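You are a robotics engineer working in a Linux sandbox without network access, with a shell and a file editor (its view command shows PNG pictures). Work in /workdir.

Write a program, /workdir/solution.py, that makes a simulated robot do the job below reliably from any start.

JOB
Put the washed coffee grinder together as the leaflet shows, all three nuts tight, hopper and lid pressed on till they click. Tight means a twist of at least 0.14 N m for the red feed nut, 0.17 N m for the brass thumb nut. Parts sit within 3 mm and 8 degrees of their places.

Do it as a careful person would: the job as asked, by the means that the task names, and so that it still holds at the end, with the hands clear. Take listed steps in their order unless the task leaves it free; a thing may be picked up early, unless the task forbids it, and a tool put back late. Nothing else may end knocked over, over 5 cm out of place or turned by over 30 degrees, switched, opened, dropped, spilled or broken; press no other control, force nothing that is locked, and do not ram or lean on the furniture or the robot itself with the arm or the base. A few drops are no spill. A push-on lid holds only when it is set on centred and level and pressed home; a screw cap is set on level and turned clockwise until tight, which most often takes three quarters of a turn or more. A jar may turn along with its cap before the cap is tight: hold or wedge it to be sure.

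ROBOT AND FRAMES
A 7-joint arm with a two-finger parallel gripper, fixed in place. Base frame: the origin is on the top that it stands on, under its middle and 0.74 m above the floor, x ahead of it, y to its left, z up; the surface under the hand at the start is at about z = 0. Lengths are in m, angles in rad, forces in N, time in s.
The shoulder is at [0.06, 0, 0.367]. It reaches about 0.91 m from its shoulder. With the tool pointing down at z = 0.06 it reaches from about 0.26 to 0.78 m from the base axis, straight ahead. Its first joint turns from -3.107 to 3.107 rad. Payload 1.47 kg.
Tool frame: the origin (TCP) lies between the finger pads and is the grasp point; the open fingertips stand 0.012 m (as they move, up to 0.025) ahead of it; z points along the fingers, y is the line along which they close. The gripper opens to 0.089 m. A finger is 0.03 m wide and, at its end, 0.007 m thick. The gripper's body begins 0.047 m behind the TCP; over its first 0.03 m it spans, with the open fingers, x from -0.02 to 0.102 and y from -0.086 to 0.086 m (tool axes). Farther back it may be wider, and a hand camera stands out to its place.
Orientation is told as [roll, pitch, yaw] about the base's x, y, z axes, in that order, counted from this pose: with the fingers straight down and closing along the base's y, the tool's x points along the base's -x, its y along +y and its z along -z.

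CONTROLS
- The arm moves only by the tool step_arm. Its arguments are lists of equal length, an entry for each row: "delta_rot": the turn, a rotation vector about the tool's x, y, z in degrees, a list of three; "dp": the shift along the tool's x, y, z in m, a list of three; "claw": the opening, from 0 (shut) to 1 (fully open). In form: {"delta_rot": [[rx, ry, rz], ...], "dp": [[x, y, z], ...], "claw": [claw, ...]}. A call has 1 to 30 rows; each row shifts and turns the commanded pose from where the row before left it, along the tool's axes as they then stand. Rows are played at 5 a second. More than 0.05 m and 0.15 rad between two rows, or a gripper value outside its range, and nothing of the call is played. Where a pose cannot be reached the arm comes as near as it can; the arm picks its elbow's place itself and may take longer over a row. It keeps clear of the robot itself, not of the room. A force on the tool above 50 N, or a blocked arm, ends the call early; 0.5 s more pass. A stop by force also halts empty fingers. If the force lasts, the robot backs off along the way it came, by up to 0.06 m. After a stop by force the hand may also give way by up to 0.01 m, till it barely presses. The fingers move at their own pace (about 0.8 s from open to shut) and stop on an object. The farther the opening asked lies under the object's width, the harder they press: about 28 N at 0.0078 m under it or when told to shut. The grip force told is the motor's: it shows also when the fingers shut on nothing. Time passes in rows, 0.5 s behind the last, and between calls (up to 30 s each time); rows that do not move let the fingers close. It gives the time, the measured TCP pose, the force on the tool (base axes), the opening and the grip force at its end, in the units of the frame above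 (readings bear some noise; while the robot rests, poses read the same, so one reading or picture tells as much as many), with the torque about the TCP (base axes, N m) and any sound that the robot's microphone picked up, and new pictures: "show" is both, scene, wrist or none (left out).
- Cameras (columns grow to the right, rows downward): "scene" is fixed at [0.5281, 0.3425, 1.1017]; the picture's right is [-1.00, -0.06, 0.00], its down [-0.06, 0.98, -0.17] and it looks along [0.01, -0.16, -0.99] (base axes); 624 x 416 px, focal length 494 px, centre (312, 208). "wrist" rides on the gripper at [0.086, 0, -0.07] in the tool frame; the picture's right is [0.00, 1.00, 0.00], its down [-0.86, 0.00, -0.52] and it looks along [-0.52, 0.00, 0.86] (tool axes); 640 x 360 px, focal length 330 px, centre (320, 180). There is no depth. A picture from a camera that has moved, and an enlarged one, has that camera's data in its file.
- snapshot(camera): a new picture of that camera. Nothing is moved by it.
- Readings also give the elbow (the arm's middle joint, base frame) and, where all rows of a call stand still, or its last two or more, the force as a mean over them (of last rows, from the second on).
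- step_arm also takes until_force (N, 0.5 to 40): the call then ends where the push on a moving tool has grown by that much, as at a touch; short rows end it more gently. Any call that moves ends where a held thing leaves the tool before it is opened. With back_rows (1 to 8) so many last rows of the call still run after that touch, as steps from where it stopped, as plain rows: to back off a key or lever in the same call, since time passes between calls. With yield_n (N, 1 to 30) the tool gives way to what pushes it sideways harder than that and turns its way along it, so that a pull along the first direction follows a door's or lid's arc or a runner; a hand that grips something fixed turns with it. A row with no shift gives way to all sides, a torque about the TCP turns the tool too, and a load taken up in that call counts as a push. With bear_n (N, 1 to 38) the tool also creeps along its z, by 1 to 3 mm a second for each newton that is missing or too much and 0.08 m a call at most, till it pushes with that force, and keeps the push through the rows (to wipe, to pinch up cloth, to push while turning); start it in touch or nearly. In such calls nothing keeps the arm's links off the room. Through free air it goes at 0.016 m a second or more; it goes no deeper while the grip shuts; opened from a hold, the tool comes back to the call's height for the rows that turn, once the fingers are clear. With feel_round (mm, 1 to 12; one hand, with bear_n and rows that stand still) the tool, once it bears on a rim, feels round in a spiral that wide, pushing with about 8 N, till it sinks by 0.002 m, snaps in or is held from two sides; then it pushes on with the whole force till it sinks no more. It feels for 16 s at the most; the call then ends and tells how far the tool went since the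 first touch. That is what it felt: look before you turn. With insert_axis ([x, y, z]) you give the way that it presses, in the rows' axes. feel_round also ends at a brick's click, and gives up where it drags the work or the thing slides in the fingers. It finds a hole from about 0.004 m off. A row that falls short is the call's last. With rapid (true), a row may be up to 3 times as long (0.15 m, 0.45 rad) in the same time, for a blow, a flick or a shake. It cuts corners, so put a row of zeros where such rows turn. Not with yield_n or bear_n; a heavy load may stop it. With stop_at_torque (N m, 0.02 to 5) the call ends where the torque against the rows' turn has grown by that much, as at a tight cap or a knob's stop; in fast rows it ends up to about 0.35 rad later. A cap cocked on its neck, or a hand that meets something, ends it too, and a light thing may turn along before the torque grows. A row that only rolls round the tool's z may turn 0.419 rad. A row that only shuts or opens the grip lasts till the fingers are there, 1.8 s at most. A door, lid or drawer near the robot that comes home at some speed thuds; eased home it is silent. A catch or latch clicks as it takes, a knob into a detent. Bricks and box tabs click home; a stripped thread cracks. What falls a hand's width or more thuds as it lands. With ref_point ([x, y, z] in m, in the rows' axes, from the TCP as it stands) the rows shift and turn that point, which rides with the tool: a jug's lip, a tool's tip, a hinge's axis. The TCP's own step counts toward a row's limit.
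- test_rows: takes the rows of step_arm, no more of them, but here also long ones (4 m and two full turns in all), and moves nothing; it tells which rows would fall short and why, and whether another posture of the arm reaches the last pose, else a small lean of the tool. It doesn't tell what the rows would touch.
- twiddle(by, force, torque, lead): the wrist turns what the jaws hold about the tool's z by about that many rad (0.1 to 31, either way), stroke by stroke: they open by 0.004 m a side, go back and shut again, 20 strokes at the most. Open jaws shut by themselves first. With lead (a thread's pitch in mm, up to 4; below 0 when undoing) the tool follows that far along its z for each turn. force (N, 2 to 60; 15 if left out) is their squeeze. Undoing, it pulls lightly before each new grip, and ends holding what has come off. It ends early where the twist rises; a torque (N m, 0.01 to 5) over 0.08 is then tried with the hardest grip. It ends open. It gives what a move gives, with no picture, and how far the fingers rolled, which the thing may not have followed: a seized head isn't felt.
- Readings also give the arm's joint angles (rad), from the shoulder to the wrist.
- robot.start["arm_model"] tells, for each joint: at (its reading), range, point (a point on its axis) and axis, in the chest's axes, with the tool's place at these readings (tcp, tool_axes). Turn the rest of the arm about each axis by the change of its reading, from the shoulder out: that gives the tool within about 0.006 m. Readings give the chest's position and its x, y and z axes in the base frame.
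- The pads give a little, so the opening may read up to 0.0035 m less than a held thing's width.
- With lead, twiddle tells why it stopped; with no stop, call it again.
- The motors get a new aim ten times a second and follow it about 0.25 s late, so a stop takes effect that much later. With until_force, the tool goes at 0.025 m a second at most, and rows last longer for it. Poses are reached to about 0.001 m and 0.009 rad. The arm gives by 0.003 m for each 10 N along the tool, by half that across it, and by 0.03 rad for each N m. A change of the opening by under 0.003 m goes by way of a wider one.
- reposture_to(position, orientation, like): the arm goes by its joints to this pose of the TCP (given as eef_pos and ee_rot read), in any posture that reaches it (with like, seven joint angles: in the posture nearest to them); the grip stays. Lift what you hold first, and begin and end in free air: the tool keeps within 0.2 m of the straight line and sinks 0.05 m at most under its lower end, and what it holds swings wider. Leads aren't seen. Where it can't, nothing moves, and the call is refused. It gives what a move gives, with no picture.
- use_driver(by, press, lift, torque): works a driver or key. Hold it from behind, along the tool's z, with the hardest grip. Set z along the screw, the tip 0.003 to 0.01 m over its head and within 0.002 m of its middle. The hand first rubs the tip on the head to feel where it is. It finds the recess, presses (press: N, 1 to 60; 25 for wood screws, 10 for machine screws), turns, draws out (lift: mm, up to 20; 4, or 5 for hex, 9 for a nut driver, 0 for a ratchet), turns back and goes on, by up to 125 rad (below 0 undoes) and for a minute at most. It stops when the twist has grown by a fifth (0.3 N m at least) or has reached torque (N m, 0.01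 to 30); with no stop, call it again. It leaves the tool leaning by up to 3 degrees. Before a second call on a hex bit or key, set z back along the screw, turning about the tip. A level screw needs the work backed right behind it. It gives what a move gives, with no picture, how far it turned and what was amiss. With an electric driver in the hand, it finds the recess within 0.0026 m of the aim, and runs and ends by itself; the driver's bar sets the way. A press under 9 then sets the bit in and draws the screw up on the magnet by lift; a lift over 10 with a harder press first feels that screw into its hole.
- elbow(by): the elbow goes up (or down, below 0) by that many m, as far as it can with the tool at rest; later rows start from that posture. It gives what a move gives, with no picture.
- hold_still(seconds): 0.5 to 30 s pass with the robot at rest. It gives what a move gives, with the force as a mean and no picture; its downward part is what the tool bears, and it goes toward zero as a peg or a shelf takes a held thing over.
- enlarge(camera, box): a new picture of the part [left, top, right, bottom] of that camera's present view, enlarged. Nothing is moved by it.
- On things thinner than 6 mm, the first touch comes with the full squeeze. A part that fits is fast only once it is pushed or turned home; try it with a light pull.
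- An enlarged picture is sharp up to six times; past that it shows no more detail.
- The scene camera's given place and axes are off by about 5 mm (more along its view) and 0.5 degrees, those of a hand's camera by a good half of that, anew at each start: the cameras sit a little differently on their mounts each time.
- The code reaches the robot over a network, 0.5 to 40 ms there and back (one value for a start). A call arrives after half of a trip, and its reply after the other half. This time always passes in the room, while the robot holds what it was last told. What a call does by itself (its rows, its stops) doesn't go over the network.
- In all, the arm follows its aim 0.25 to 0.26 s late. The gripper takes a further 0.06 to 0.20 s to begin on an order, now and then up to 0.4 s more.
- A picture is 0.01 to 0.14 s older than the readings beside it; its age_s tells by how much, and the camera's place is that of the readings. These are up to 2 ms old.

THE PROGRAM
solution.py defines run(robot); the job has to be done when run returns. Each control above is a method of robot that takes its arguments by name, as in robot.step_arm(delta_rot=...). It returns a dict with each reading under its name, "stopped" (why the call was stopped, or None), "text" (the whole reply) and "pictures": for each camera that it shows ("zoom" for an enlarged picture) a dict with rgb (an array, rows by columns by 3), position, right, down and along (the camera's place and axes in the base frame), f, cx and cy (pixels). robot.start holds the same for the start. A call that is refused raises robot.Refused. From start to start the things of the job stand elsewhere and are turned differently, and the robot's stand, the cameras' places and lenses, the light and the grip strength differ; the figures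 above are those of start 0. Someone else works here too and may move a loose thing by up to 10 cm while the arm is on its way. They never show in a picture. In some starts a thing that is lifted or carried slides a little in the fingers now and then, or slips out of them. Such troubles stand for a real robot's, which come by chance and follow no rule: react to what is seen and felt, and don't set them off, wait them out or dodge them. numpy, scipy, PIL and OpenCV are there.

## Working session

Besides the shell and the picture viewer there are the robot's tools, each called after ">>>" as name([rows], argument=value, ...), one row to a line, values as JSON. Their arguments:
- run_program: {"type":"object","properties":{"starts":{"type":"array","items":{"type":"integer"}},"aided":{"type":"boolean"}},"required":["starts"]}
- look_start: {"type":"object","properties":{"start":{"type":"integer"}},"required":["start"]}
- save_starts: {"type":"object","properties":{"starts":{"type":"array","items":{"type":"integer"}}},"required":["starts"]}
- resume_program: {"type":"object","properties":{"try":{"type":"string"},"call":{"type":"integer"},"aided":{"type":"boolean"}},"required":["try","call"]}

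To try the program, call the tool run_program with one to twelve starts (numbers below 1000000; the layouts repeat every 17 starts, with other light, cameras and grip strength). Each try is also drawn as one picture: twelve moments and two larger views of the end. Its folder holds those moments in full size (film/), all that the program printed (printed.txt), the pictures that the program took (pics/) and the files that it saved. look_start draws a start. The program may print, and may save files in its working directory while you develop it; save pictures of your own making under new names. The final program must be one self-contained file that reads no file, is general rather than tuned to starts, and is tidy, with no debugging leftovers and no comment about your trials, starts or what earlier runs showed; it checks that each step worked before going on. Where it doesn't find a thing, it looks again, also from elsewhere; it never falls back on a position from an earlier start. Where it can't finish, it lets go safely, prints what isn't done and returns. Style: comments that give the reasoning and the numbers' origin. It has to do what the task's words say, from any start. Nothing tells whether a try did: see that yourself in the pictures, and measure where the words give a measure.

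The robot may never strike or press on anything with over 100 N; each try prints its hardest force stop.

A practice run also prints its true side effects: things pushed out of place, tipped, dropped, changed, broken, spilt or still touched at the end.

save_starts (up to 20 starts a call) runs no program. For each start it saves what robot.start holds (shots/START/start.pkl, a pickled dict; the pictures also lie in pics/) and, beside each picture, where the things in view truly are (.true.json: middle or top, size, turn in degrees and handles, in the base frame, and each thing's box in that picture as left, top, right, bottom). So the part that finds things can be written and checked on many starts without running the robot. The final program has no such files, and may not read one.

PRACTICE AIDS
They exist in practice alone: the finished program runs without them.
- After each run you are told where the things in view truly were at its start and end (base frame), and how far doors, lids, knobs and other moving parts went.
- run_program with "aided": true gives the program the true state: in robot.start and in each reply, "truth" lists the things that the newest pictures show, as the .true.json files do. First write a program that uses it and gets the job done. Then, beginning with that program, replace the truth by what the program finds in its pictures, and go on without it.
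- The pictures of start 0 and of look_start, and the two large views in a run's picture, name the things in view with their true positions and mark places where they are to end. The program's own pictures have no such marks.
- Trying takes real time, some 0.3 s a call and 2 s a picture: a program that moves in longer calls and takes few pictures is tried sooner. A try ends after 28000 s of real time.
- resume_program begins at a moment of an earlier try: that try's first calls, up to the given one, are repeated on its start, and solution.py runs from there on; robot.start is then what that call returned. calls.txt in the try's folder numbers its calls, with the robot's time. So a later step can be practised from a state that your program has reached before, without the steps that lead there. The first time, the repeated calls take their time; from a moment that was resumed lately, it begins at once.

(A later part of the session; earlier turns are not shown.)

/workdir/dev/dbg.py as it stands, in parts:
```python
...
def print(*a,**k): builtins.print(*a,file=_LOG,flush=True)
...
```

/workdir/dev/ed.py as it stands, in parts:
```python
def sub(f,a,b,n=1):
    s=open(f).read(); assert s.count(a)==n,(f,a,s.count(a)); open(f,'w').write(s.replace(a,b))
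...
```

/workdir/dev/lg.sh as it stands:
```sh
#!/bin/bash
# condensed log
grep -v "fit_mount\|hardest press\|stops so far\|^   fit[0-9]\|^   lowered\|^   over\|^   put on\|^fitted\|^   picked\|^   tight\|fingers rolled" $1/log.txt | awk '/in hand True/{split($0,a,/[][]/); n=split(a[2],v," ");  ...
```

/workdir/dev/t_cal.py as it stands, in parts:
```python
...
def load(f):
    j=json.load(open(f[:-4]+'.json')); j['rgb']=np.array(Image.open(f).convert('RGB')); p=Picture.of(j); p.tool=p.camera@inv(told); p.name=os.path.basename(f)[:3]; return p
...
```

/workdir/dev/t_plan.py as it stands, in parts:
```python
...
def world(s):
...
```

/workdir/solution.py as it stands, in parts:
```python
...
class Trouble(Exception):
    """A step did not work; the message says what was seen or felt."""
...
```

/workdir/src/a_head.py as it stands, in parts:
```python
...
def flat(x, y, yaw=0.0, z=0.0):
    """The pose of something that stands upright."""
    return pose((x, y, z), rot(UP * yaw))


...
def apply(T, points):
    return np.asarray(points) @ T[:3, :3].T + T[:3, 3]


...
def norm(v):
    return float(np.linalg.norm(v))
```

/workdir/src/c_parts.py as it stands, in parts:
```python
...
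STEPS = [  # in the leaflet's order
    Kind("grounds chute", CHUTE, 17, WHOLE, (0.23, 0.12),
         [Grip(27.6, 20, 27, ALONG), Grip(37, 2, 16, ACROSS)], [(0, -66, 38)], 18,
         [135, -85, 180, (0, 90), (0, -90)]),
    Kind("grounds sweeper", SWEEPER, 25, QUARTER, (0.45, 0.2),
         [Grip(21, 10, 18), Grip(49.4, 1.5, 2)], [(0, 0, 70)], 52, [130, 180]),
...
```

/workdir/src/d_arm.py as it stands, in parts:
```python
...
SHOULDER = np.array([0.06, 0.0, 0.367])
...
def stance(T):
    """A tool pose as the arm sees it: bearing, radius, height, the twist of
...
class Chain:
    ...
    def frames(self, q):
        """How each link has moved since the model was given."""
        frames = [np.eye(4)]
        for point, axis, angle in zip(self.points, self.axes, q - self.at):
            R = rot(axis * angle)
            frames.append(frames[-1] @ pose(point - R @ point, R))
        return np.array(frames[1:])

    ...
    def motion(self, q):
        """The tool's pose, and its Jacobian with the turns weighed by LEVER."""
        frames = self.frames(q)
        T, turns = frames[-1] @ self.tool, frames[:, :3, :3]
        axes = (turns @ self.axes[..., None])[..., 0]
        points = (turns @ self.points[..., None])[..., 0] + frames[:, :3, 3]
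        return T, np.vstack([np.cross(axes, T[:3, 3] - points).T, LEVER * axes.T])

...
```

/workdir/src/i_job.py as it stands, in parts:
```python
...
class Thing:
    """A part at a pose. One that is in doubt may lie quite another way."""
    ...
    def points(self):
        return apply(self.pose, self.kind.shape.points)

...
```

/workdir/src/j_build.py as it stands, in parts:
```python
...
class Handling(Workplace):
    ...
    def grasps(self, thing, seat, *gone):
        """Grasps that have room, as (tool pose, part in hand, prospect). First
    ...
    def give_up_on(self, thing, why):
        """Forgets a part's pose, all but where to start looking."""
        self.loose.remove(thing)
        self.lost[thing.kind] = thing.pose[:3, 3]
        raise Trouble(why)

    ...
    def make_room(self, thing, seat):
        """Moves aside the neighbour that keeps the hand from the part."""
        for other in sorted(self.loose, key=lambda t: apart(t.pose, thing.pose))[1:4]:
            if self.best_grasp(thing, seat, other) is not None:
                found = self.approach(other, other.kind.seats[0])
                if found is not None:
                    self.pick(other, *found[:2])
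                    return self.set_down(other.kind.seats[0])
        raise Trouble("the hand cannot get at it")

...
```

View /tmp/a.png

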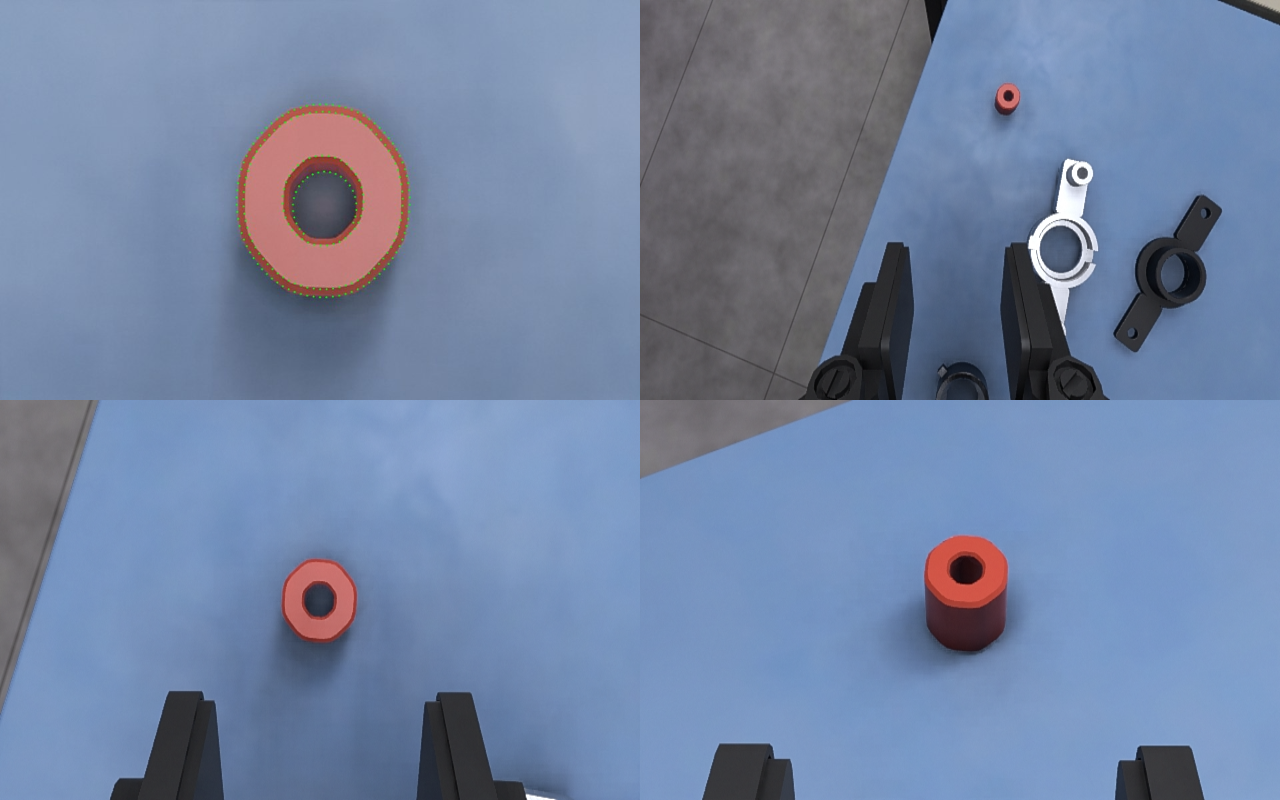

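```bash
cd /workdir; grep -h MOVED runs/0*/log.txt | cut -c1-120 | python3 -c "
import sys,re,numpy as np
for l in sys.stdin:
    n=[float(x) for x in re.findall(r'-?\d+\.\d*',l)]
    if len(n)>=4: print(l.strip(),' r %.0f -> %.0f d %.0f'%(np.hypot(n[0]-60,n[1]),np.hypot(n[2]-60,n[3]),np.hypot(n[0]-n[2],n[1]-n[3])))
"; cat dev/t_kin.py dev/common.py; cat dev/ev.sh
```

```text
MOVED burr carrier [ 592.53 -178.35] -> [ 546.24 -196.88] #350  r 562 -> 525 d 50
MOVED spacer sleeve [ 476.12 -103.54] -> [468.99 -89.43] #16  r 429 -> 419 d 16
MOVED bean hopper [506.17 -22.69] -> [498.26  -8.88] #16  r 447 -> 438 d 16
MOVED grounds sweeper [366.6  -49.45] -> [358.96 -35.6 ] #16  r 311 -> 301 d 16
MOVED brass thumb nut [267.53 -64.04] -> [259.83 -50.53] #16  r 217 -> 206 d 16
MOVED spacer sleeve [ 262.39 -306.12] -> [ 257.89 -290.51] #16  r 367 -> 352 d 16
MOVED brass thumb nut [341.25  98.02] -> [332.17 112.07] #16  r 298 -> 294 d 17
MOVED grounds chute [436.23   0.63] -> [428.12  14.75] #16  r 376 -> 368 d 16
MOVED orange scale ring [ 324.39 -154.34] -> [ 317.51 -140.58] #16  r 306 -> 293 d 15
MOVED grounds sweeper [355.18 -21.63] -> [360.91 -36.44] #57  r 296 -> 303 d 16
MOVED brass thumb nut [328.39 126.04] -> [334.27 110.37] #57  r 297 -> 296 d 17
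MOVED bean hopper [494.48   5.09] -> [499.25  -9.24] #61  r 435 -> 439 d 15
MOVED brass thumb nut [256.05 -36.57] -> [262.97 -51.46] #116  r 199 -> 209 d 16
MOVED orange scale ring [ 313.74 -126.61] -> [ 319.99 -140.45] #116  r 284 -> 296 d 15
MOVED spacer sleeve [ 254.11 -276.54] -> [ 259.46 -291.9 ] #256  r 338 -> 354 d 16
MOVED grinder lid [206.56  18.88] -> [212.03   3.94] #389  r 148 -> 152 d 16
MOVED spacer sleeve [472.91 -13.24] -> [471.58   3.35] #13  r 413 -> 412 d 17
MOVED grinder lid [269.57  59.87] -> [265.36  76.37] #13  r 218 -> 219 d 17
MOVED brass thumb nut [341.15 -36.6 ] -> [338.38 -21.21] #13  r 284 -> 279 d 16
MOVED brass thumb nut [422.36 -85.52] -> [419.97 -69.85] #13  r 372 -> 367 d 16
MOVED grounds chute [ 256.93 -215.73] -> [ 253.45 -232.07] #52  r 292 -> 302 d 17
MOVED brass thumb nut [336.03  -6.51] -> [338.48 -21.63] #75  r 276 -> 279 d 15
MOVED spacer sleeve [469.22  18.05] -> [469.85   1.81] #157  r 410 -> 410 d 16
MOVED grinder lid [263.01  91.07] -> [264.24  74.55] #517  r 223 -> 217 d 17
"""kinematic dry run: t_kin.py seed starts..."""
import sys; _argv=sys.argv[1:]; __name__='lib'
exec(open('/workdir/dev/t_plan.py').read()); exec(open('/workdir/src/k_fit.py').read())
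VERB=os.environ.get('V')
def swivel(chain,q):
    F=chain.frames(q); el=apply(F[2],chain.points[3]); wr=apply(F[4],chain.points[5])
    w=wr-SHOULDER; w/=norm(w); u=el-SHOULDER; u-=w*(u@w); up=UP-w*w[2]
    return np.arctan2(np.cross(up,u)@w,up@u)
class Fake:
    class Refused(Exception): pass
    def __init__(s,start):
        s.start=start; s.chain=Chain(start); s.q=np.array(start['joint angles']); s.w=.089; s.trace=[]; s.n=0; s.rep=0
        s.T=pose(start['eef_pos'],Rotation.from_euler('xyz',start['ee_rot']).as_matrix()@ZERO_TURN)
    def reply(s,**k):
        return dict(eef_pos=s.T[:3,3],ee_rot=Rotation.from_matrix(s.T[:3,:3]@ZERO_TURN).as_euler('xyz'),width=s.w,force=[0,0,0],wrist_torque=[0,0,0],**{'joint angles':s.q},**k)
    def hold_still(s,seconds): return s.reply()
    def test_rows(s,**k): return {}
    def step_arm(s,delta_rot,dp,claw,**k):
        s.n+=1
        for r,d,c in zip(delta_rot,dp,claw):
            T=s.T@pose(d,rot(np.radians(r))); q=s.chain.solve(T,s.q,True); s.w=c*.089
            if q is None: print('   SHORT',s.q[:4]) if s.q[3]>.6 else 0; return s.reply(stopped='short')
            if abs(q[2])>1 and s.rep: print("   BIG",s.q,q,stance(T),[f.function for f in __import__("inspect").stack()[2:7]])
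            s.T,s.q=T,q; s.trace.append(q)
        return s.reply()
    def reposture_to(s,position,orientation,like):
        s.rep+=1; q=np.array(like)
        if s.rep>1 and abs(q[2]-s.q[2])*abs(np.sin(q[1]))<.012: q=s.q
        pass; s.trace+=list(np.linspace(s.q,q,5)[1:]) if s.rep>1 else []; s.q=q
        s.T=pose(position,Rotation.from_euler('xyz',orientation).as_matrix()@ZERO_TURN); return s.reply()
class Dry(Assembly):
    def take_in(s,*a,**k): pass
    def measure(s,t): return True
    def holds(s,h): return True
    def see_in_hand(s): pass
    def fit_in_hand(s,*a): return s.held.pose,1
    def base_stayed(s): return True
    def see_on_seat(s,kind,place):
        if RNG.random()<.15: s.close_ups(apply(s.base@place,kind.shape.weight),.04)
        return s.base@place
    def guess_mount(s,p): pass
    def fit_mount(s,p,r): return 1
    def find_base(s):
        for _ in itertools.islice(s.viewpoints(s.base[:3,3]+.15*UP,.3),1): pass
    def fit_base(s,p,g,reach=0): return g,1
    def slide_on(s,place): s.arm.move(s.goal_for(place),step=.01); return RNG.random()>.25
    def tighten(s): s.go(hand(apply(s.base@s.fitted[-1].pose,(0,0,.06)),stance(s.base)[0]))
    def latch(s,shape): s.go(hand(apply(s.base,(0,0,.262)),stance(s.base)[0]))
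    def examine(s,kind,T):
        s.close_ups(apply(T,kind.shape.weight),.06); t=Thing(kind,flat(*T[:2,3],yaw_of(T))); s.loose.append(t); return t
    def put_down(s,z,steady): s.arm.lower=lambda z_,**k:s.arm.move(at_height(s.arm.aim,z)); super().put_down(z,steady); del s.arm.lower
    def go(s,goal,**k):
        q0=s.arm.joints; r0=s.arm.robot.rep; super().go(goal,**k)
        if VERB: print('    go',stance(goal),q0[:4],'->',s.arm.joints[:4],'psi %.2f'%swivel(s.arm.chain,s.arm.joints),'rep',s.arm.robot.rep-r0)
def dry(sn,seed):
    global RNG; RNG=np.random.default_rng(seed*100+sn)
    w=world(sn); r=Fake(w.arm.robot.start); j=Dry(r); j.eyes.hand_view=lambda *a:None; j.look_for=lambda k:1/0
    for k in ('loose','base','leaflet','table','lengthwise'): setattr(j,k,getattr(w,k))
    if seed:
        for t in j.loose: t.pose=t.pose@flat(*RNG.normal(0,.004,2),RNG.uniform(-3,3)*(t.kind.shape not in(CARRIER,PLATE)))
    t0=time.time(); j.unfold(); r.trace=[]; j.measure_mount(); out=[]; worst=(1,'')
    for kind in STEPS:
        for seat in kind.seats:
            if not any(t.kind is kind for t in j.loose): j.fitted.append(Thing(kind,seat)); out.append('missing '+kind.name); continue
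            if VERB: print('  ',kind.name)
            k=len(r.trace)
            try: j.fit_part(kind,seat)
            except Trouble as t: out.append('FAIL %s'%t); j.held=None; j.fitted.append(Thing(kind,seat))
            last=j.fitted.pop()
            if r.trace[k:]: worst=min(worst,(j.arm_room(r.trace[k::2]) if kind.shape not in() else 1,kind.name))
            j.fitted.append(last)
    j.leave(); Q=np.array(r.trace); psi=np.array([swivel(r.chain,q) for q in Q[::2]])
    print(sn,seed,'q3max %.2f psimax %.2f q2min %.2f room %.0f(%s) rep %d calls %d %.0fs'%(abs(Q[:,2]).max(),abs(psi).max(),Q[:,1].min(),worst[0]*1e3,worst[1],r.rep,r.n,time.time()-t0),'; '.join(out),flush=True)
for sn in map(int,_argv[1:]): dry(sn,int(_argv[0]))
import sys,pickle,json,glob,time,os
for f in ('a_head','b_shapes','c_parts','d_arm','e_sight','g_scan'): exec(open(f'/workdir/src/{f}.py').read())
from PIL import Image
np.set_printoptions(precision=3,suppress=True,linewidth=200,legacy="1.25")
def mosaic(s):
    L=pickle.load(open(f'/workdir/runs/008_start{s}/log.pkl','rb'))
    whole=pickle.load(open(f'/workdir/shots/{s}/start.pkl','rb'))['pictures']['scene']
    m=[p['rgb'].astype('f4') for p in L['mosaic']]
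    for k in range(9):
        j,i=divmod(k,3); ref=cv2.resize(whole['rgb'],(1872,1248))[416*j:416*j+416,624*i:624*i+624]
        m[k]=m[k]*np.median((ref+1.)/(m[k]+1))
    rgb=np.clip(np.vstack([np.hstack(m[i:i+3]) for i in (0,3,6)]),0,255).astype('u1')
    P=Picture.of(whole); return Picture(rgb,P.camera,P.f*3,(P.centre+.5)*3-.5),[Picture.of(w[2]) for w in L['wrist']]
def truth(s):
    T=json.load(open(f'/workdir/shots/{s}/pics/000_scene.true.json'))['things']
    ex={1:[('grounds chute',.209,.013,16),('brass thumb nut',.3,.02,147),('leaflet',.392,-.691,134)],7:[('spacer sleeve',.235,.06,4)],10:[('leaflet',.352,-.614,138)],11:[('leaflet',.455,-.656,136)],13:[('leaflet',.469,-.637,141)]}
    return [(t['name'],t['centre'][0],t['centre'][1],t['yaw']) for t in T]+ex.get(s,[])
def tile(ims,cols,out='/tmp/a.png',size=None):
    H=max(i.shape[0] for i in ims);W=max(i.shape[1] for i in ims)
    ims=[np.pad(i,((0,H-i.shape[0]),(0,W-i.shape[1]),(0,0))) for i in ims]
    while len(ims)%cols: ims.append(ims[0]*0)
    im=np.vstack([np.hstack(ims[i:i+cols]) for i in range(0,len(ims),cols)])
    if size: k=size/im.shape[1]; im=cv2.resize(im,None,fx=k,fy=k,interpolation=cv2.INTER_AREA)
    Image.fromarray(im).save(out)
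def draw(pic,things,scale=1,gamma=0.75):
    im=cv2.resize(pic.rgb,None,fx=scale,fy=scale,interpolation=cv2.INTER_CUBIC); im=(255*(im/255.)**gamma).astype('u1')
    for shape,T,*bl in things:
        _,uv,_=pic.trace(T,unblocked_edges(shape,T,pic.eye,bl[0] if bl else []))
        for u in (uv+.5)*scale-.5: cv2.circle(im,(int(u[0]*16),int(u[1]*16)),12,(0,255,0),-1,cv2.LINE_AA,4)
    return im
STARTS=(1,2,3,4,7,8,10,11,12,13,14,16)
def shot(path):
    d=json.load(open(path+'.json')); d['rgb']=np.array(Image.open(path+'.png').convert('RGB')); return Picture.of(d)
#!/bin/bash
# events of runs
for d in "$@"; do echo "== $d  spirals $(grep -c spiral $d/log.txt) tight $(grep -c 'torque asked' $d/log.txt) sounds $(grep -o "heard': '[a-z, ]*" $d/log.txt | cut -c10- | tr '\n' ';')"; dev/lg.sh $d 140 | grep -v "spiral True\|base now\|^   survey\|^   wall\|^   base \|calibrated\|swung\|^   press\|heard\|recover\|set down tilt 0\|is assembled"; done
```

```bash
cd /workdir; cat dev/t_plan.py; grep -h "did not close\|no longer where\|met something" runs/0[23]*/log.txt | sort | uniq -c; grep -l "did not close\|no longer where\|met something" runs/0[23]*/log.txt; python3 - <<'E'
import json,glob,numpy as np
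for f in sorted(glob.glob('/workdir/shots/*/pics/000_scene.true.json'),key=lambda f:int(f.split('/')[3]))[:17]:
    T=json.load(open(f))['things']
    r=sorted([(np.hypot(t['centre'][0]-.06,t['centre'][1]),t['name']) for t in T if t['name'] not in('leaflet',) and 'centre' in t],reverse=True)
    print(f.split('/')[3],' '.join('%s %.2f'%(n.split()[-1],x) for x,n in r[:5]))
E
```

```text
import sys; exec(open('/workdir/dev/common.py').read())
for f in ('f_room','h_eyes','i_job','j_build'): exec(open(f'/workdir/src/{f}.py').read())
class R: pass
def world(s):
    r=R(); r.start=pickle.load(open(f'/workdir/shots/{s}/start.pkl','rb')); j=Handling(r)
    tr=truth(s)
    for t in json.load(open(f'/workdir/shots/{s}/pics/000_wrist.true.json'))['things']:
        if not any(n==t['name'] and np.hypot(x-t['centre'][0],y-t['centre'][1])<.03 for n,x,y,_ in tr): tr.append((t['name'],t['centre'][0],t['centre'][1],t['yaw']))
    for n,x,y,yaw in tr:
        T=flat(x,y,np.radians(yaw))
        if n=='leaflet': j.leaflet=T
        elif n=='grinder base': j.base=T@flat(0,.0015)
        else: j.loose.append(Thing([k for k in STEPS if k.name==n][0],T))
    P=mosaic(s)[0] if s in STARTS else Picture.of(r.start['pictures']['scene'])
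    V=TopView(P); j.note_table(V); j.V=V
    if j.leaflet is None: j.leaflet=V.find_leaflet()[1] if s!=12 else flat(.319,-.532,2.304)
    return j
if __name__=='__main__':
  for s in map(int,sys.argv[1:]):
    j=world(s); out=[]; t0=time.time(); n=len(j.loose)
    for kind in STEPS:
        for seat in kind.seats:
            ts=[t for t in j.loose if t.kind is kind]
            if ts:
                t=ts[0]; rr=stance(t.pose@pose(axes=HAND_DOWN))[1]
                r=next(j.grasps(t,seat),None)
                if r is None: out.append('FAIL '+kind.name+'(r%.2f)'%rr)
                elif r[2]>=0 or stance(r[0])[5]**2>1e-4: out.append('%s%s(r%.2f lean %.1f tw %.1f)'%('RELAY '*(r[2]>=0),kind.name.split()[-1],rr,stance(r[0])[5],stance(r[0])[3]))
                j.loose.remove(t)
            j.fitted.append(Thing(kind,seat))
    print(s,[(round(np.degrees(yaw_of(b.frame)),1),round(b.distance(np.zeros((1,3)))[0],3)) for b in j.walls()],'%.0fs'%(time.time()-t0),', '.join(out),flush=True)
      1 bean hopper: it is no longer where it was
      1 brass thumb nut: the fingers did not close on it
      2 cone burr: the fingers did not close on it
      1 grinder lid: the fingers did not close on it
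      9 grounds chute: it is no longer where it was
      2 grounds chute: the fingers did not close on it
      1 grounds sweeper: the fingers did not close on it
      2 red feed nut: the fingers did not close on it
      1 ring burr: the fingers met something on the way down
      3 spacer sleeve: the fingers did not close on it
runs/020_start0/log.txt
runs/020_start8/log.txt
runs/023_start23/log.txt
runs/023_start25/log.txt
runs/026_start1/log.txt
runs/026_start3/log.txt
runs/027_start11/log.txt
runs/028_start15/log.txt
runs/030_start101/log.txt
runs/030_start114/log.txt
runs/031_start105/log.txt
runs/031_start202/log.txt
runs/034_start115/log.txt
runs/035_start108/log.txt
runs/035_start115/log.txt
0 burr 0.78 nut 0.65 plate 0.62 burr 0.58 sweeper 0.52
1 burr 0.78 plate 0.69 carrier 0.63 nut 0.61 burr 0.54
2 plate 0.78 burr 0.74 nut 0.64 sleeve 0.61 carrier 0.61
3 burr 0.82 nut 0.79 sweeper 0.67 carrier 0.66 sleeve 0.56
4 plate 0.69 nut 0.64 carrier 0.56 burr 0.52 burr 0.52
5 nut 0.81 burr 0.77 sweeper 0.73 plate 0.64 carrier 0.59
6 nut 0.80 carrier 0.77 plate 0.76 burr 0.64 sweeper 0.56
7 burr 0.82 burr 0.77 plate 0.65 carrier 0.65 hopper 0.50
8 burr 0.80 sweeper 0.71 nut 0.65 burr 0.61 plate 0.61
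9 burr 0.77 sweeper 0.71 burr 0.66 nut 0.66 sleeve 0.51
10 burr 0.83 nut 0.76 sweeper 0.69 burr 0.63 carrier 0.59
11 sweeper 0.83 carrier 0.79 burr 0.72 nut 0.64 plate 0.58
12 burr 0.70 burr 0.70 carrier 0.56 plate 0.56 nut 0.45
13 nut 0.83 burr 0.83 carrier 0.70 plate 0.68 burr 0.54
14 nut 0.80 sweeper 0.74 carrier 0.69 burr 0.59 plate 0.55
15 burr 0.77 burr 0.75 plate 0.65 carrier 0.64 nut 0.52
16 burr 0.82 sleeve 0.74 plate 0.69 carrier 0.68 sweeper 0.63
```

```bash
cd /workdir; cat > dev/t_far.py <<'E'
import sys; _argv=sys.argv[1:]; __name__='lib'
exec(open('/workdir/dev/t_plan.py').read())
j=world(6); j.loose=[]
b=np.arctan2(-.841,.27)
for kind in STEPS[:8]:
    out=[]
    for r in np.arange(.80,.91,.01):
        t=Thing(kind,flat(.06+r*np.cos(b),r*np.sin(b),b+.4)); j.loose=[t]
        g=next(j.grasps(t,kind.seats[0]),None)
        out.append('%.2f:%s'%(r,'--' if g is None else '%s%.1f'%('R' if g[2]>=0 else '',stance(g[0])[5])))
        if g is None: break
    print(kind.name,' '.join(out),flush=True)
ch=j.arm.chain
print(ch.range)
for q4 in (.7,.6,.55,.5,.45,.4,.35,.3):
    q=np.array([0,1.2,0,q4,0,.3,0]); F=ch.frames(q); wr=apply(F[4],ch.points[5]); print(q4,norm((wr-SHOULDER)[[0,2]]),np.linalg.svd(ch.motion(q)[1],compute_uv=False)[-1])
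E
OMP_NUM_THREADS=1 python3 dev/t_far.py
```

```text
grounds chute 0.80:R0.5 0.81:R0.6 0.82:R0.7 0.83:R0.8 0.84:--
grounds sweeper 0.80:0.5 0.81:0.5 0.82:0.6 0.83:R0.7 0.84:R0.8 0.85:--
cone burr 0.80:0.5 0.81:0.6 0.82:0.6 0.83:R0.7 0.84:R0.8 0.85:--
red feed nut 0.80:0.5 0.81:0.5 0.82:0.6 0.83:R0.7 0.84:R0.8 0.85:--
spacer sleeve 0.80:0.5 0.81:0.5 0.82:0.6 0.83:R0.7 0.84:R0.8 0.85:--
burr carrier 0.80:0.5 0.81:0.5 0.82:0.6 0.83:R0.8 0.84:R0.8 0.85:--
ring burr 0.80:0.5 0.81:0.5 0.82:0.6 0.83:R0.7 0.84:R0.8 0.85:--
throat plate 0.80:0.5 0.81:0.5 0.82:0.6 0.83:R0.7 0.84:R0.8 0.85:--
[[-3.054  3.054]
 [-2.025  2.059]
 [-3.054  3.054]
 [-0.052  3.159]
 [-3.054  3.054]
 [-1.658  3.107]
 [-3.054  3.054]]
0.7 0.6416232044377318 0.03699427577776435
0.6 0.6456447704942976 0.025123429561207878
0.55 0.6470550653215303 0.018992972639182364
0.5 0.6480637498767934 0.012751415860331064
0.45 0.6486701808078776 0.006413853941918327
0.4 0.6488739713637809 4.073557855778024e-06
0.35 0.6486749915833809 0.006485899944779028
0.3 0.648073368358922 0.013015074874272047
```

```bash
cd /workdir; cat src/f_room.py src/h_eyes.py; for r in 020_start0 020_start8 023_start23 023_start25 026_start1 026_start3 027_start11 028_start15 030_start101 030_start114 031_start105 031_start202 034_start115 035_start115; do echo "== $r"; grep -A6 "did not close\|no longer where\|met something" runs/$r/log.txt | grep "did not close\|no longer\|met some\|recover\|picked" | cut -c1-120 | head -4; done
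```

```text
# ------------------------------------------------------------------- room

class Block:
    """Room that something takes up: a box at T from lo to hi, or the cylinder
    within it, less its bore. A slope cuts it down to a wedge that rises along its y."""

    def __init__(self, T, lo, hi, cylinder=False, bore=0.0, slope=None):
        lo, hi = np.array(lo), np.array(hi)
        self.frame = T @ pose((lo + hi) / 2)
        self.half, self.bore, self.slope = (hi - lo) / 2, bore, slope
        self.corner = self.half[:2].min() if cylinder else 0.0
        self.top = self.frame[2, 3] + np.abs(T[2, :3]) @ self.half

    def distance(self, points):
        p = apply(inv(self.frame), points)
        q = np.abs(p) - self.half
        x, y = q[..., 0] + self.corner, q[..., 1] + self.corner
        side = np.hypot(np.maximum(x, 0), np.maximum(y, 0)) - self.corner
        if self.bore:
            side = np.maximum(side, self.bore - np.hypot(p[..., 0], p[..., 1]))
        distance = np.hypot(np.maximum(side, 0), np.maximum(q[..., 2], 0))
        if self.slope:
            rise = (p[..., 2] - self.slope * p[..., 1]) / np.hypot(1, self.slope)
            return np.maximum(distance, rise)
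        return distance


def blocks_of(shape, T):
    if shape is LEAFLET:
        # 10 mm are added all round, for a place that is known from afar only.
        return [Block(T, (-0.22, -0.11, 0), (0.22, 0.048, 0.275), slope=275 / 158),
                Block(T, (-0.22, 0.048, 0), (0.22, 0.1, 0.275))]
    solids = [s for s in shape.solids if not s.cut]
    blocks = [Block(T, lump.min(0), lump.max(0), True, solid.profile[:, 0].min() * MM)
              if isinstance(solid, Lathe) else Block(T, lump.min(0), lump.max(0))
              for solid, lump in zip(solids, shape.lumps)]
    if shape is BASE:
        blocks.append(Block(T, (-0.08, -0.045, 0), (0.08, 0.055, 0.07)))
    return blocks


# The robot's own stand, as the scene camera shows it: the plate, the round
# foot under it and the arm's column on it.
STAND = [Block(np.eye(4), (-0.13, -0.127, 0.065), (0.144, 0.222, 0.102)),
         Block(np.eye(4), (-0.12, -0.12, 0), (0.12, 0.12, 0.07), cylinder=True),
         Block(np.eye(4), (0.005, -0.055, 0.1), (0.115, 0.055, 0.42), cylinder=True)]

TABLE = Block(np.eye(4), (-2, -2, -1), (2, 2, 0))
# Any loose part may have been moved unseen, so the hand travels over the tallest.
CLUTTER = Block(np.eye(4), (-2, -2, 0), (2, 2, HOPPER.height))

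# One finger as it hides things from the hand camera, 1 mm larger all round:
# its pad's face at y = 0, its tip at z = 0.
FINGER = Shape(box(-17, 17, -1, 8.5, -70, 1), box(-10, 10, 0, 14, -70, -6),
               box(-17, 17, 0, 36, -90, -32))


def fingers(tool, width):
    return [(FINGER, tool @ flat(0, 0, turn) @ pose((0, width / 2, tip_reach(width))))
            for turn in (0, HALF)]


def hand_balls(width):
    """The hand as balls (x, y, z, radius) in the tool frame, from side views of it."""
    # A finger, by (x, y out from its pad, z from its tip, radius) in mm. Its
    # outer link swings from 33 mm out to 46 mm as the hand shuts.
    finger = [(x, y, z, 0) for x in range(-15, 16, 5) for y in (0, 7) for z in (0, -6, -13, -22)]
    finger += [(x, 7, z, 7) for x in (-9, 0, 9) for z in (-15, -24, -34)]
    shut = 1 - width / FULL_WIDTH
    link = np.linspace((10, -44), (33 + 13 * shut, -79 + 13 * shut), 5)
    finger += [(x, y, z, 10) for x in (-7, 7) for y, z in link]
    finger = np.array(finger) * MM + [0, width / 2, tip_reach(width), 0]
    body = [(x, y, -62, 15) for x in (-6, 13) for y in range(-36, 37, 18)]
    body += [(3, y, z, r) for y in (-24, 0, 24) for z, r in ((-85, 28), (-110, 31))]
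    body += [(0, y, -135, 38) for y in (-12, 12)] + [(0, 0, -168, 54), (0, 0, -215, 55)]
    casing = [(-45, y, z, 13) for y in (-14, 0, 14) for z in (-90, -106)]  # on the hand's back
    camera = [(x, y, z, 14) for x, z in ((84, -73), (98, -78), (88, -86))
              for y in (-5, 5)] + [(68, 0, -95, 12), (50, 0, -106, 14)]
    return np.vstack([finger, finger * [1, -1, 1, 1], np.array(body + casing + camera) * MM])


def clearance(poses, balls, blocks):
    """The least gap between the balls, carried through the poses, and the blocks."""
    poses = np.array(poses)
    points = balls[:, :3] @ poses[:, :3, :3].transpose(0, 2, 1) + poses[:, None, :3, 3]
    gap = 0.05  # more than this is of no interest
    for block in blocks:
        near = block.distance(poses[:, :3, 3]) < 0.2 + 0.15 * (block.half[2] > 0.1)
        if near.any():
            gap = min(gap, (block.distance(points[near]) - balls[:, 3]).min())
    return gap

# ---------------------------------------------------------------- cameras

class Eyes:
    """Takes pictures. The hand camera's place is taken from the tool's pose and
    a mount that gets corrected, since the one told is some mm off."""

    def __init__(self, robot, arm):
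        self.robot, self.arm = robot, arm
        self.wide = Picture.of(robot.start["pictures"]["wrist"])
        self.told = self.mount = inv(arm.tool) @ self.wide.camera
        self.scene_error = np.zeros(3)

    def hand_view(self, points=None):
        """A picture from the hand, enlarged to the points if any are given."""
        self.arm.rest()
        if points is None:
            shot = self.robot.snapshot(camera="wrist")["pictures"]["wrist"]
        else:
            self.wide.camera, size = self.arm.tool @ self.mount, self.wide.size
            uv = self.wide.pixels(points)
            half = size * np.clip(((np.ptp(uv, axis=0) + 30) / size).max(), 0.2, 0.98) / 2
            middle = np.clip((uv.min(0) + uv.max(0)) / 2, half, size - half)
            frame = np.r_[middle - half, middle + half].tolist()
            shot = self.robot.enlarge(camera="wrist", box=frame)["pictures"]["zoom"]
        picture = Picture.of(shot)
        # The camera's axes are told more finely than the tool's angles.
        picture.tool = pose(self.arm.tool[:3, 3], (picture.camera @ inv(self.told))[:3, :3])
        picture.camera = picture.tool @ self.mount
        picture.in_front = fingers(picture.tool, self.arm.width)
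        for shape, T in picture.in_front:
            picture.hidden |= picture.silhouette(shape, T)
        return picture

    def scene_view(self):
        """The scene picture, pieced together from enlarged ninths of it."""
        whole = Picture.of(self.robot.snapshot(camera="scene")["pictures"]["scene"])
        width, height = whole.size
        rgb = cv2.resize(whole.rgb, (3 * width, 3 * height), interpolation=cv2.INTER_CUBIC)
        _, table = table_colour(np.log(blur(rgb, 2) + 10))
        for i, j in itertools.product(range(3), repeat=2):
            window = np.s_[j * height:(j + 1) * height, i * width:(i + 1) * width]
            if table[window].mean() > 0.04:
                frame = (np.array([i, j, i + 1, j + 1]) / 3 * [width, height, width, height])
                shot = self.robot.enlarge(camera="scene", box=frame.tolist())["pictures"]["zoom"]
                tile = cv2.resize(shot["rgb"], (width, height))
                # Each ninth has an exposure of its own.
                gain = np.median(((rgb[window] + 1.0) / (tile + 1.0))[table[window]], axis=0)
                rgb[window] = np.clip(tile * gain, 0, 255)
        picture = Picture(rgb, shifted(whole.camera, -self.scene_error), 3 * whole.f,
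                          3 * whole.centre + 1)
        self.mask_arm(picture)
        return picture

    def mask_arm(self, picture):
        """The white arm could pass for the leaflet, and the fingers for a part."""
        arm, own = self.arm, hand_balls(self.arm.width)
        links = arm.chain.balls(arm.joints)
        between = np.linspace(links[:-1], links[1:], 5).reshape(-1, 4)
        balls = np.vstack([between, np.c_[apply(arm.tool, own[:, :3]), own[:, 3]]])
        depths = apply(inv(picture.camera), balls[:, :3])[:, 2]
        for (u, v), radius, depth in zip(picture.pixels(balls[:, :3]), balls[:, 3], depths):
            if depth > 0.1:
                size = picture.f * (radius + 6 * MM) / depth
                cv2.circle(picture.hidden, (int(u), int(v)), int(size), 1, -1)

== 020_start0
ring burr: the fingers met something on the way down
   recover t685 wall 991 #456 p [817.   -2.7 130.4] err [-0.08  0.74 -0.31] w 57.0 F [ 0.2 -0.2  0.7] tw 0.1 lean 0.3 q7
   picked ring burr t720 wall 1019 #483 p [804.7  -4.2 129.4] err [-0.26  0.8  -1.92] w 46.1 F [ 0.5  0.8 -1. ] tw 0.1 l
== 020_start8
grounds chute: it is no longer where it was
   recover t100 wall 166 #68 p [ 249.5 -238.6  137.1] err [-0.9  0.9  0. ] w 38.9 F [ 0.4 -0.6  0.6] tw -1.6 lean 0.0 q7
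   recover t114 wall 184 #74 p [ 241.4 -238.1  135.9] err [0. 0. 0.] w 38.9 F [-0.2  0.6 -0.6] tw 1.4 lean 0.3 q7 -1.3
grounds chute: it is no longer where it was
== 023_start23
grounds chute: it is no longer where it was
   recover t66 wall 82 #48 p [ 348.7 -355.9  135.8] err [-0.1 -0.2 -1. ] w 40.3 F [-1.1 -0.6 -0.7] tw 0.6 lean 0.0 q7 -0
   picked grounds chute t102 wall 119 #77 p [ 350.8 -356.3  136.8] err [-0.1   0.53  0.01] w 27.9 F [-0.2 -1.  -0.6] tw 
bean hopper: it is no longer where it was
== 023_start25
spacer sleeve: the fingers did not close on it
   recover t776 wall 1079 #489 p [306.2 183.3 122.1] err [ 2.66 -1.08  0.1 ] w 29.3 F [ 0.4 -0.3  0.4] tw 0.1 lean 0.0 q
== 026_start1
grinder lid: the fingers did not close on it
   recover t1257 wall 1346 #683 p [393.2 -52.6 131.4] err [-0.49  0.09  0.9 ] w 30.0 F [-0.3 -0.4 -0.6] tw -0.1 lean -0.
   picked grinder lid t1287 wall 1372 #709 p [ 478.2 -103.2  132.2] err [-0.9   0.94  1.7 ] w 18.4 F [ 1.  -0.2 -0.8] tw
== 026_start3
grounds chute: the fingers did not close on it
   recover t81 wall 70 #63 p [277.  152.5 137.8] err [-1.42 -0.74  1.01] w 38.8 F [ 0.3 -0.3  0.7] tw 0.4 lean -0.0 q7 -
   picked grounds chute t122 wall 101 #92 p [332.3 120.7 138. ] err [-0.62  0.42  1.21] w 28.3 F [0.3 0.6 0.1] tw 1.1 le
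== 027_start11
red feed nut: the fingers did not close on it
   recover t243 wall 251 #187 p [ 526.9 -438.3  120.8] err [ 2.68 -0.99 -0.17] w 33.0 F [-1.  -0.2 -0.4] tw -0.0 lean 0.
== 028_start15
brass thumb nut: the fingers did not close on it
   recover t751 wall 623 #500 p [274.8 -58.2 123.6] err [-0.18  0.29  0.22] w 36.4 F [-0.5  0.2  0.8] tw -0.3 lean -0.2 
   picked brass thumb nut t768 wall 634 #514 p [335.  109.6 122.1] err [ 0.53 -1.05  1.21] w 24.9 F [-0.5 -0.2 -1. ] tw 
== 030_start101
spacer sleeve: the fingers did not close on it
   recover t435 wall 396 #246 p [612.9  52.4 119.7] err [-0.1  -0.92 -2.3 ] w 29.7 F [-0.7  0.4 -0.3] tw -0.4 lean 0.0 q
   picked spacer sleeve t456 wall 413 #263 p [741.6 261.1 123.7] err [ 0.27 -0.37 -0.78] w 17.7 F [ 0.5 -0.1  0. ] tw -0
== 030_start114
cone burr: the fingers did not close on it
   recover t158 wall 155 #124 p [ 665.5 -356.   118.5] err [-0.81  0.29  0.36] w 42.4 F [ 0.2 -0.5  1.3] tw -0.1 lean 0.
== 031_start105
grounds chute: the fingers did not close on it
   recover t83 wall 103 #62 p [278.4 152.5 136.6] err [ 0.11 -0.39 -0.19] w 40.2 F [0.7 0.7 0.8] tw 0.4 lean 0.0 q7 -0.5
== 031_start202
spacer sleeve: the fingers did not close on it
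   recover t421 wall 472 #224 p [469.  -88.1 121.8] err [-1.39  1.4  -0.2 ] w 29.6 F [-0.1 -0.1  0.7] tw 1.3 lean -0.0 q
   picked spacer sleeve t444 wall 500 #243 p [ 257.9 -292.1  122.4] err [-1.97 -0.2   0.4 ] w 18.0 F [0.2 0.2 0.6] tw -0
== 034_start115
grounds sweeper: the fingers did not close on it
   recover t164 wall 128 #128 p [ 444.6 -340.9  128.4] err [ 1.93 -0.87  1.42] w 32.1 F [-0.4 -0.5 -0.2] tw 0.0 lean -0.
   picked grounds sweeper t194 wall 147 #154 p [ 411.8 -380.6  127.7] err [-0.43  0.53  0.72] w 21.0 F [ 1.   0.4 -0.2] 
== 035_start115
cone burr: the fingers did not close on it
   recover t262 wall 248 #205 p [ 590.2 -102.9  118.9] err [-2.03 -1.2   0.76] w 43.1 F [ 0.3 -0.5 -0.1] tw 0.2 lean 0.0
```

```bash
cd /workdir; python3 - <<'E'
exec(open('/workdir/dev/ed.py').read())
sub('src/j_build.py','''        raise Trouble("the hand cannot get at it")''','''        self.give_up_on(thing, "the hand cannot get at it")''')
E
cat dev/ed.py dev/build.sh; dev/build.sh src/*.py dev/dbg.py; grep -c PRETEND solution.py; python3 - <<'E'
import json,glob,numpy as np
R=[]
for f in sorted(glob.glob('/workdir/shots/*/pics/000_scene.true.json'),key=lambda f:int(f.split('/')[3]))[:17]:
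    T=json.load(open(f))['things']
    R+=[(round(np.hypot(t['centre'][0]-.06,t['centre'][1]),3),round(np.hypot(t['centre'][0],t['centre'][1]),3),round(t['centre'][0],2),round(t['centre'][1],2),t['name']) for t in T if t['name']!='leaflet' and 'centre' in t]
for r in sorted(R)[-16:]: print(*r)
E
```

```text
def sub(f,a,b,n=1):
    s=open(f).read(); assert s.count(a)==n,(f,a,s.count(a)); open(f,'w').write(s.replace(a,b))
def between(f,a,b,new):
    s=open(f).read(); i=s.index(a); j=s.index(b,i) if b else len(s); open(f,'w').write(s[:i]+new+s[j:])
#!/bin/bash
# usage: build.sh extra_files...   -> solution.py
cd /workdir; cat "$@" > solution.py; python3 -m py_compile solution.py && wc -l solution.py
2389 solution.py
0
0.781 0.836 0.78 -0.31 throat plate
0.782 0.831 0.68 -0.47 ring burr
0.782 0.842 0.84 0.0 ring burr
0.787 0.837 0.7 -0.46 burr carrier
0.789 0.844 0.78 0.33 red feed nut
0.798 0.821 0.34 -0.75 red feed nut
0.799 0.856 0.81 -0.27 ring burr
0.801 0.854 0.75 -0.4 red feed nut
0.811 0.867 0.8 -0.32 red feed nut
0.815 0.855 0.58 -0.63 ring burr
0.815 0.874 0.86 0.14 ring burr
0.82 0.879 0.86 0.18 ring burr
0.829 0.878 0.73 -0.48 ring burr
0.829 0.885 0.83 -0.3 red feed nut
0.832 0.887 0.81 -0.35 grounds sweeper
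0.833 0.881 0.72 -0.5 ring burr
```

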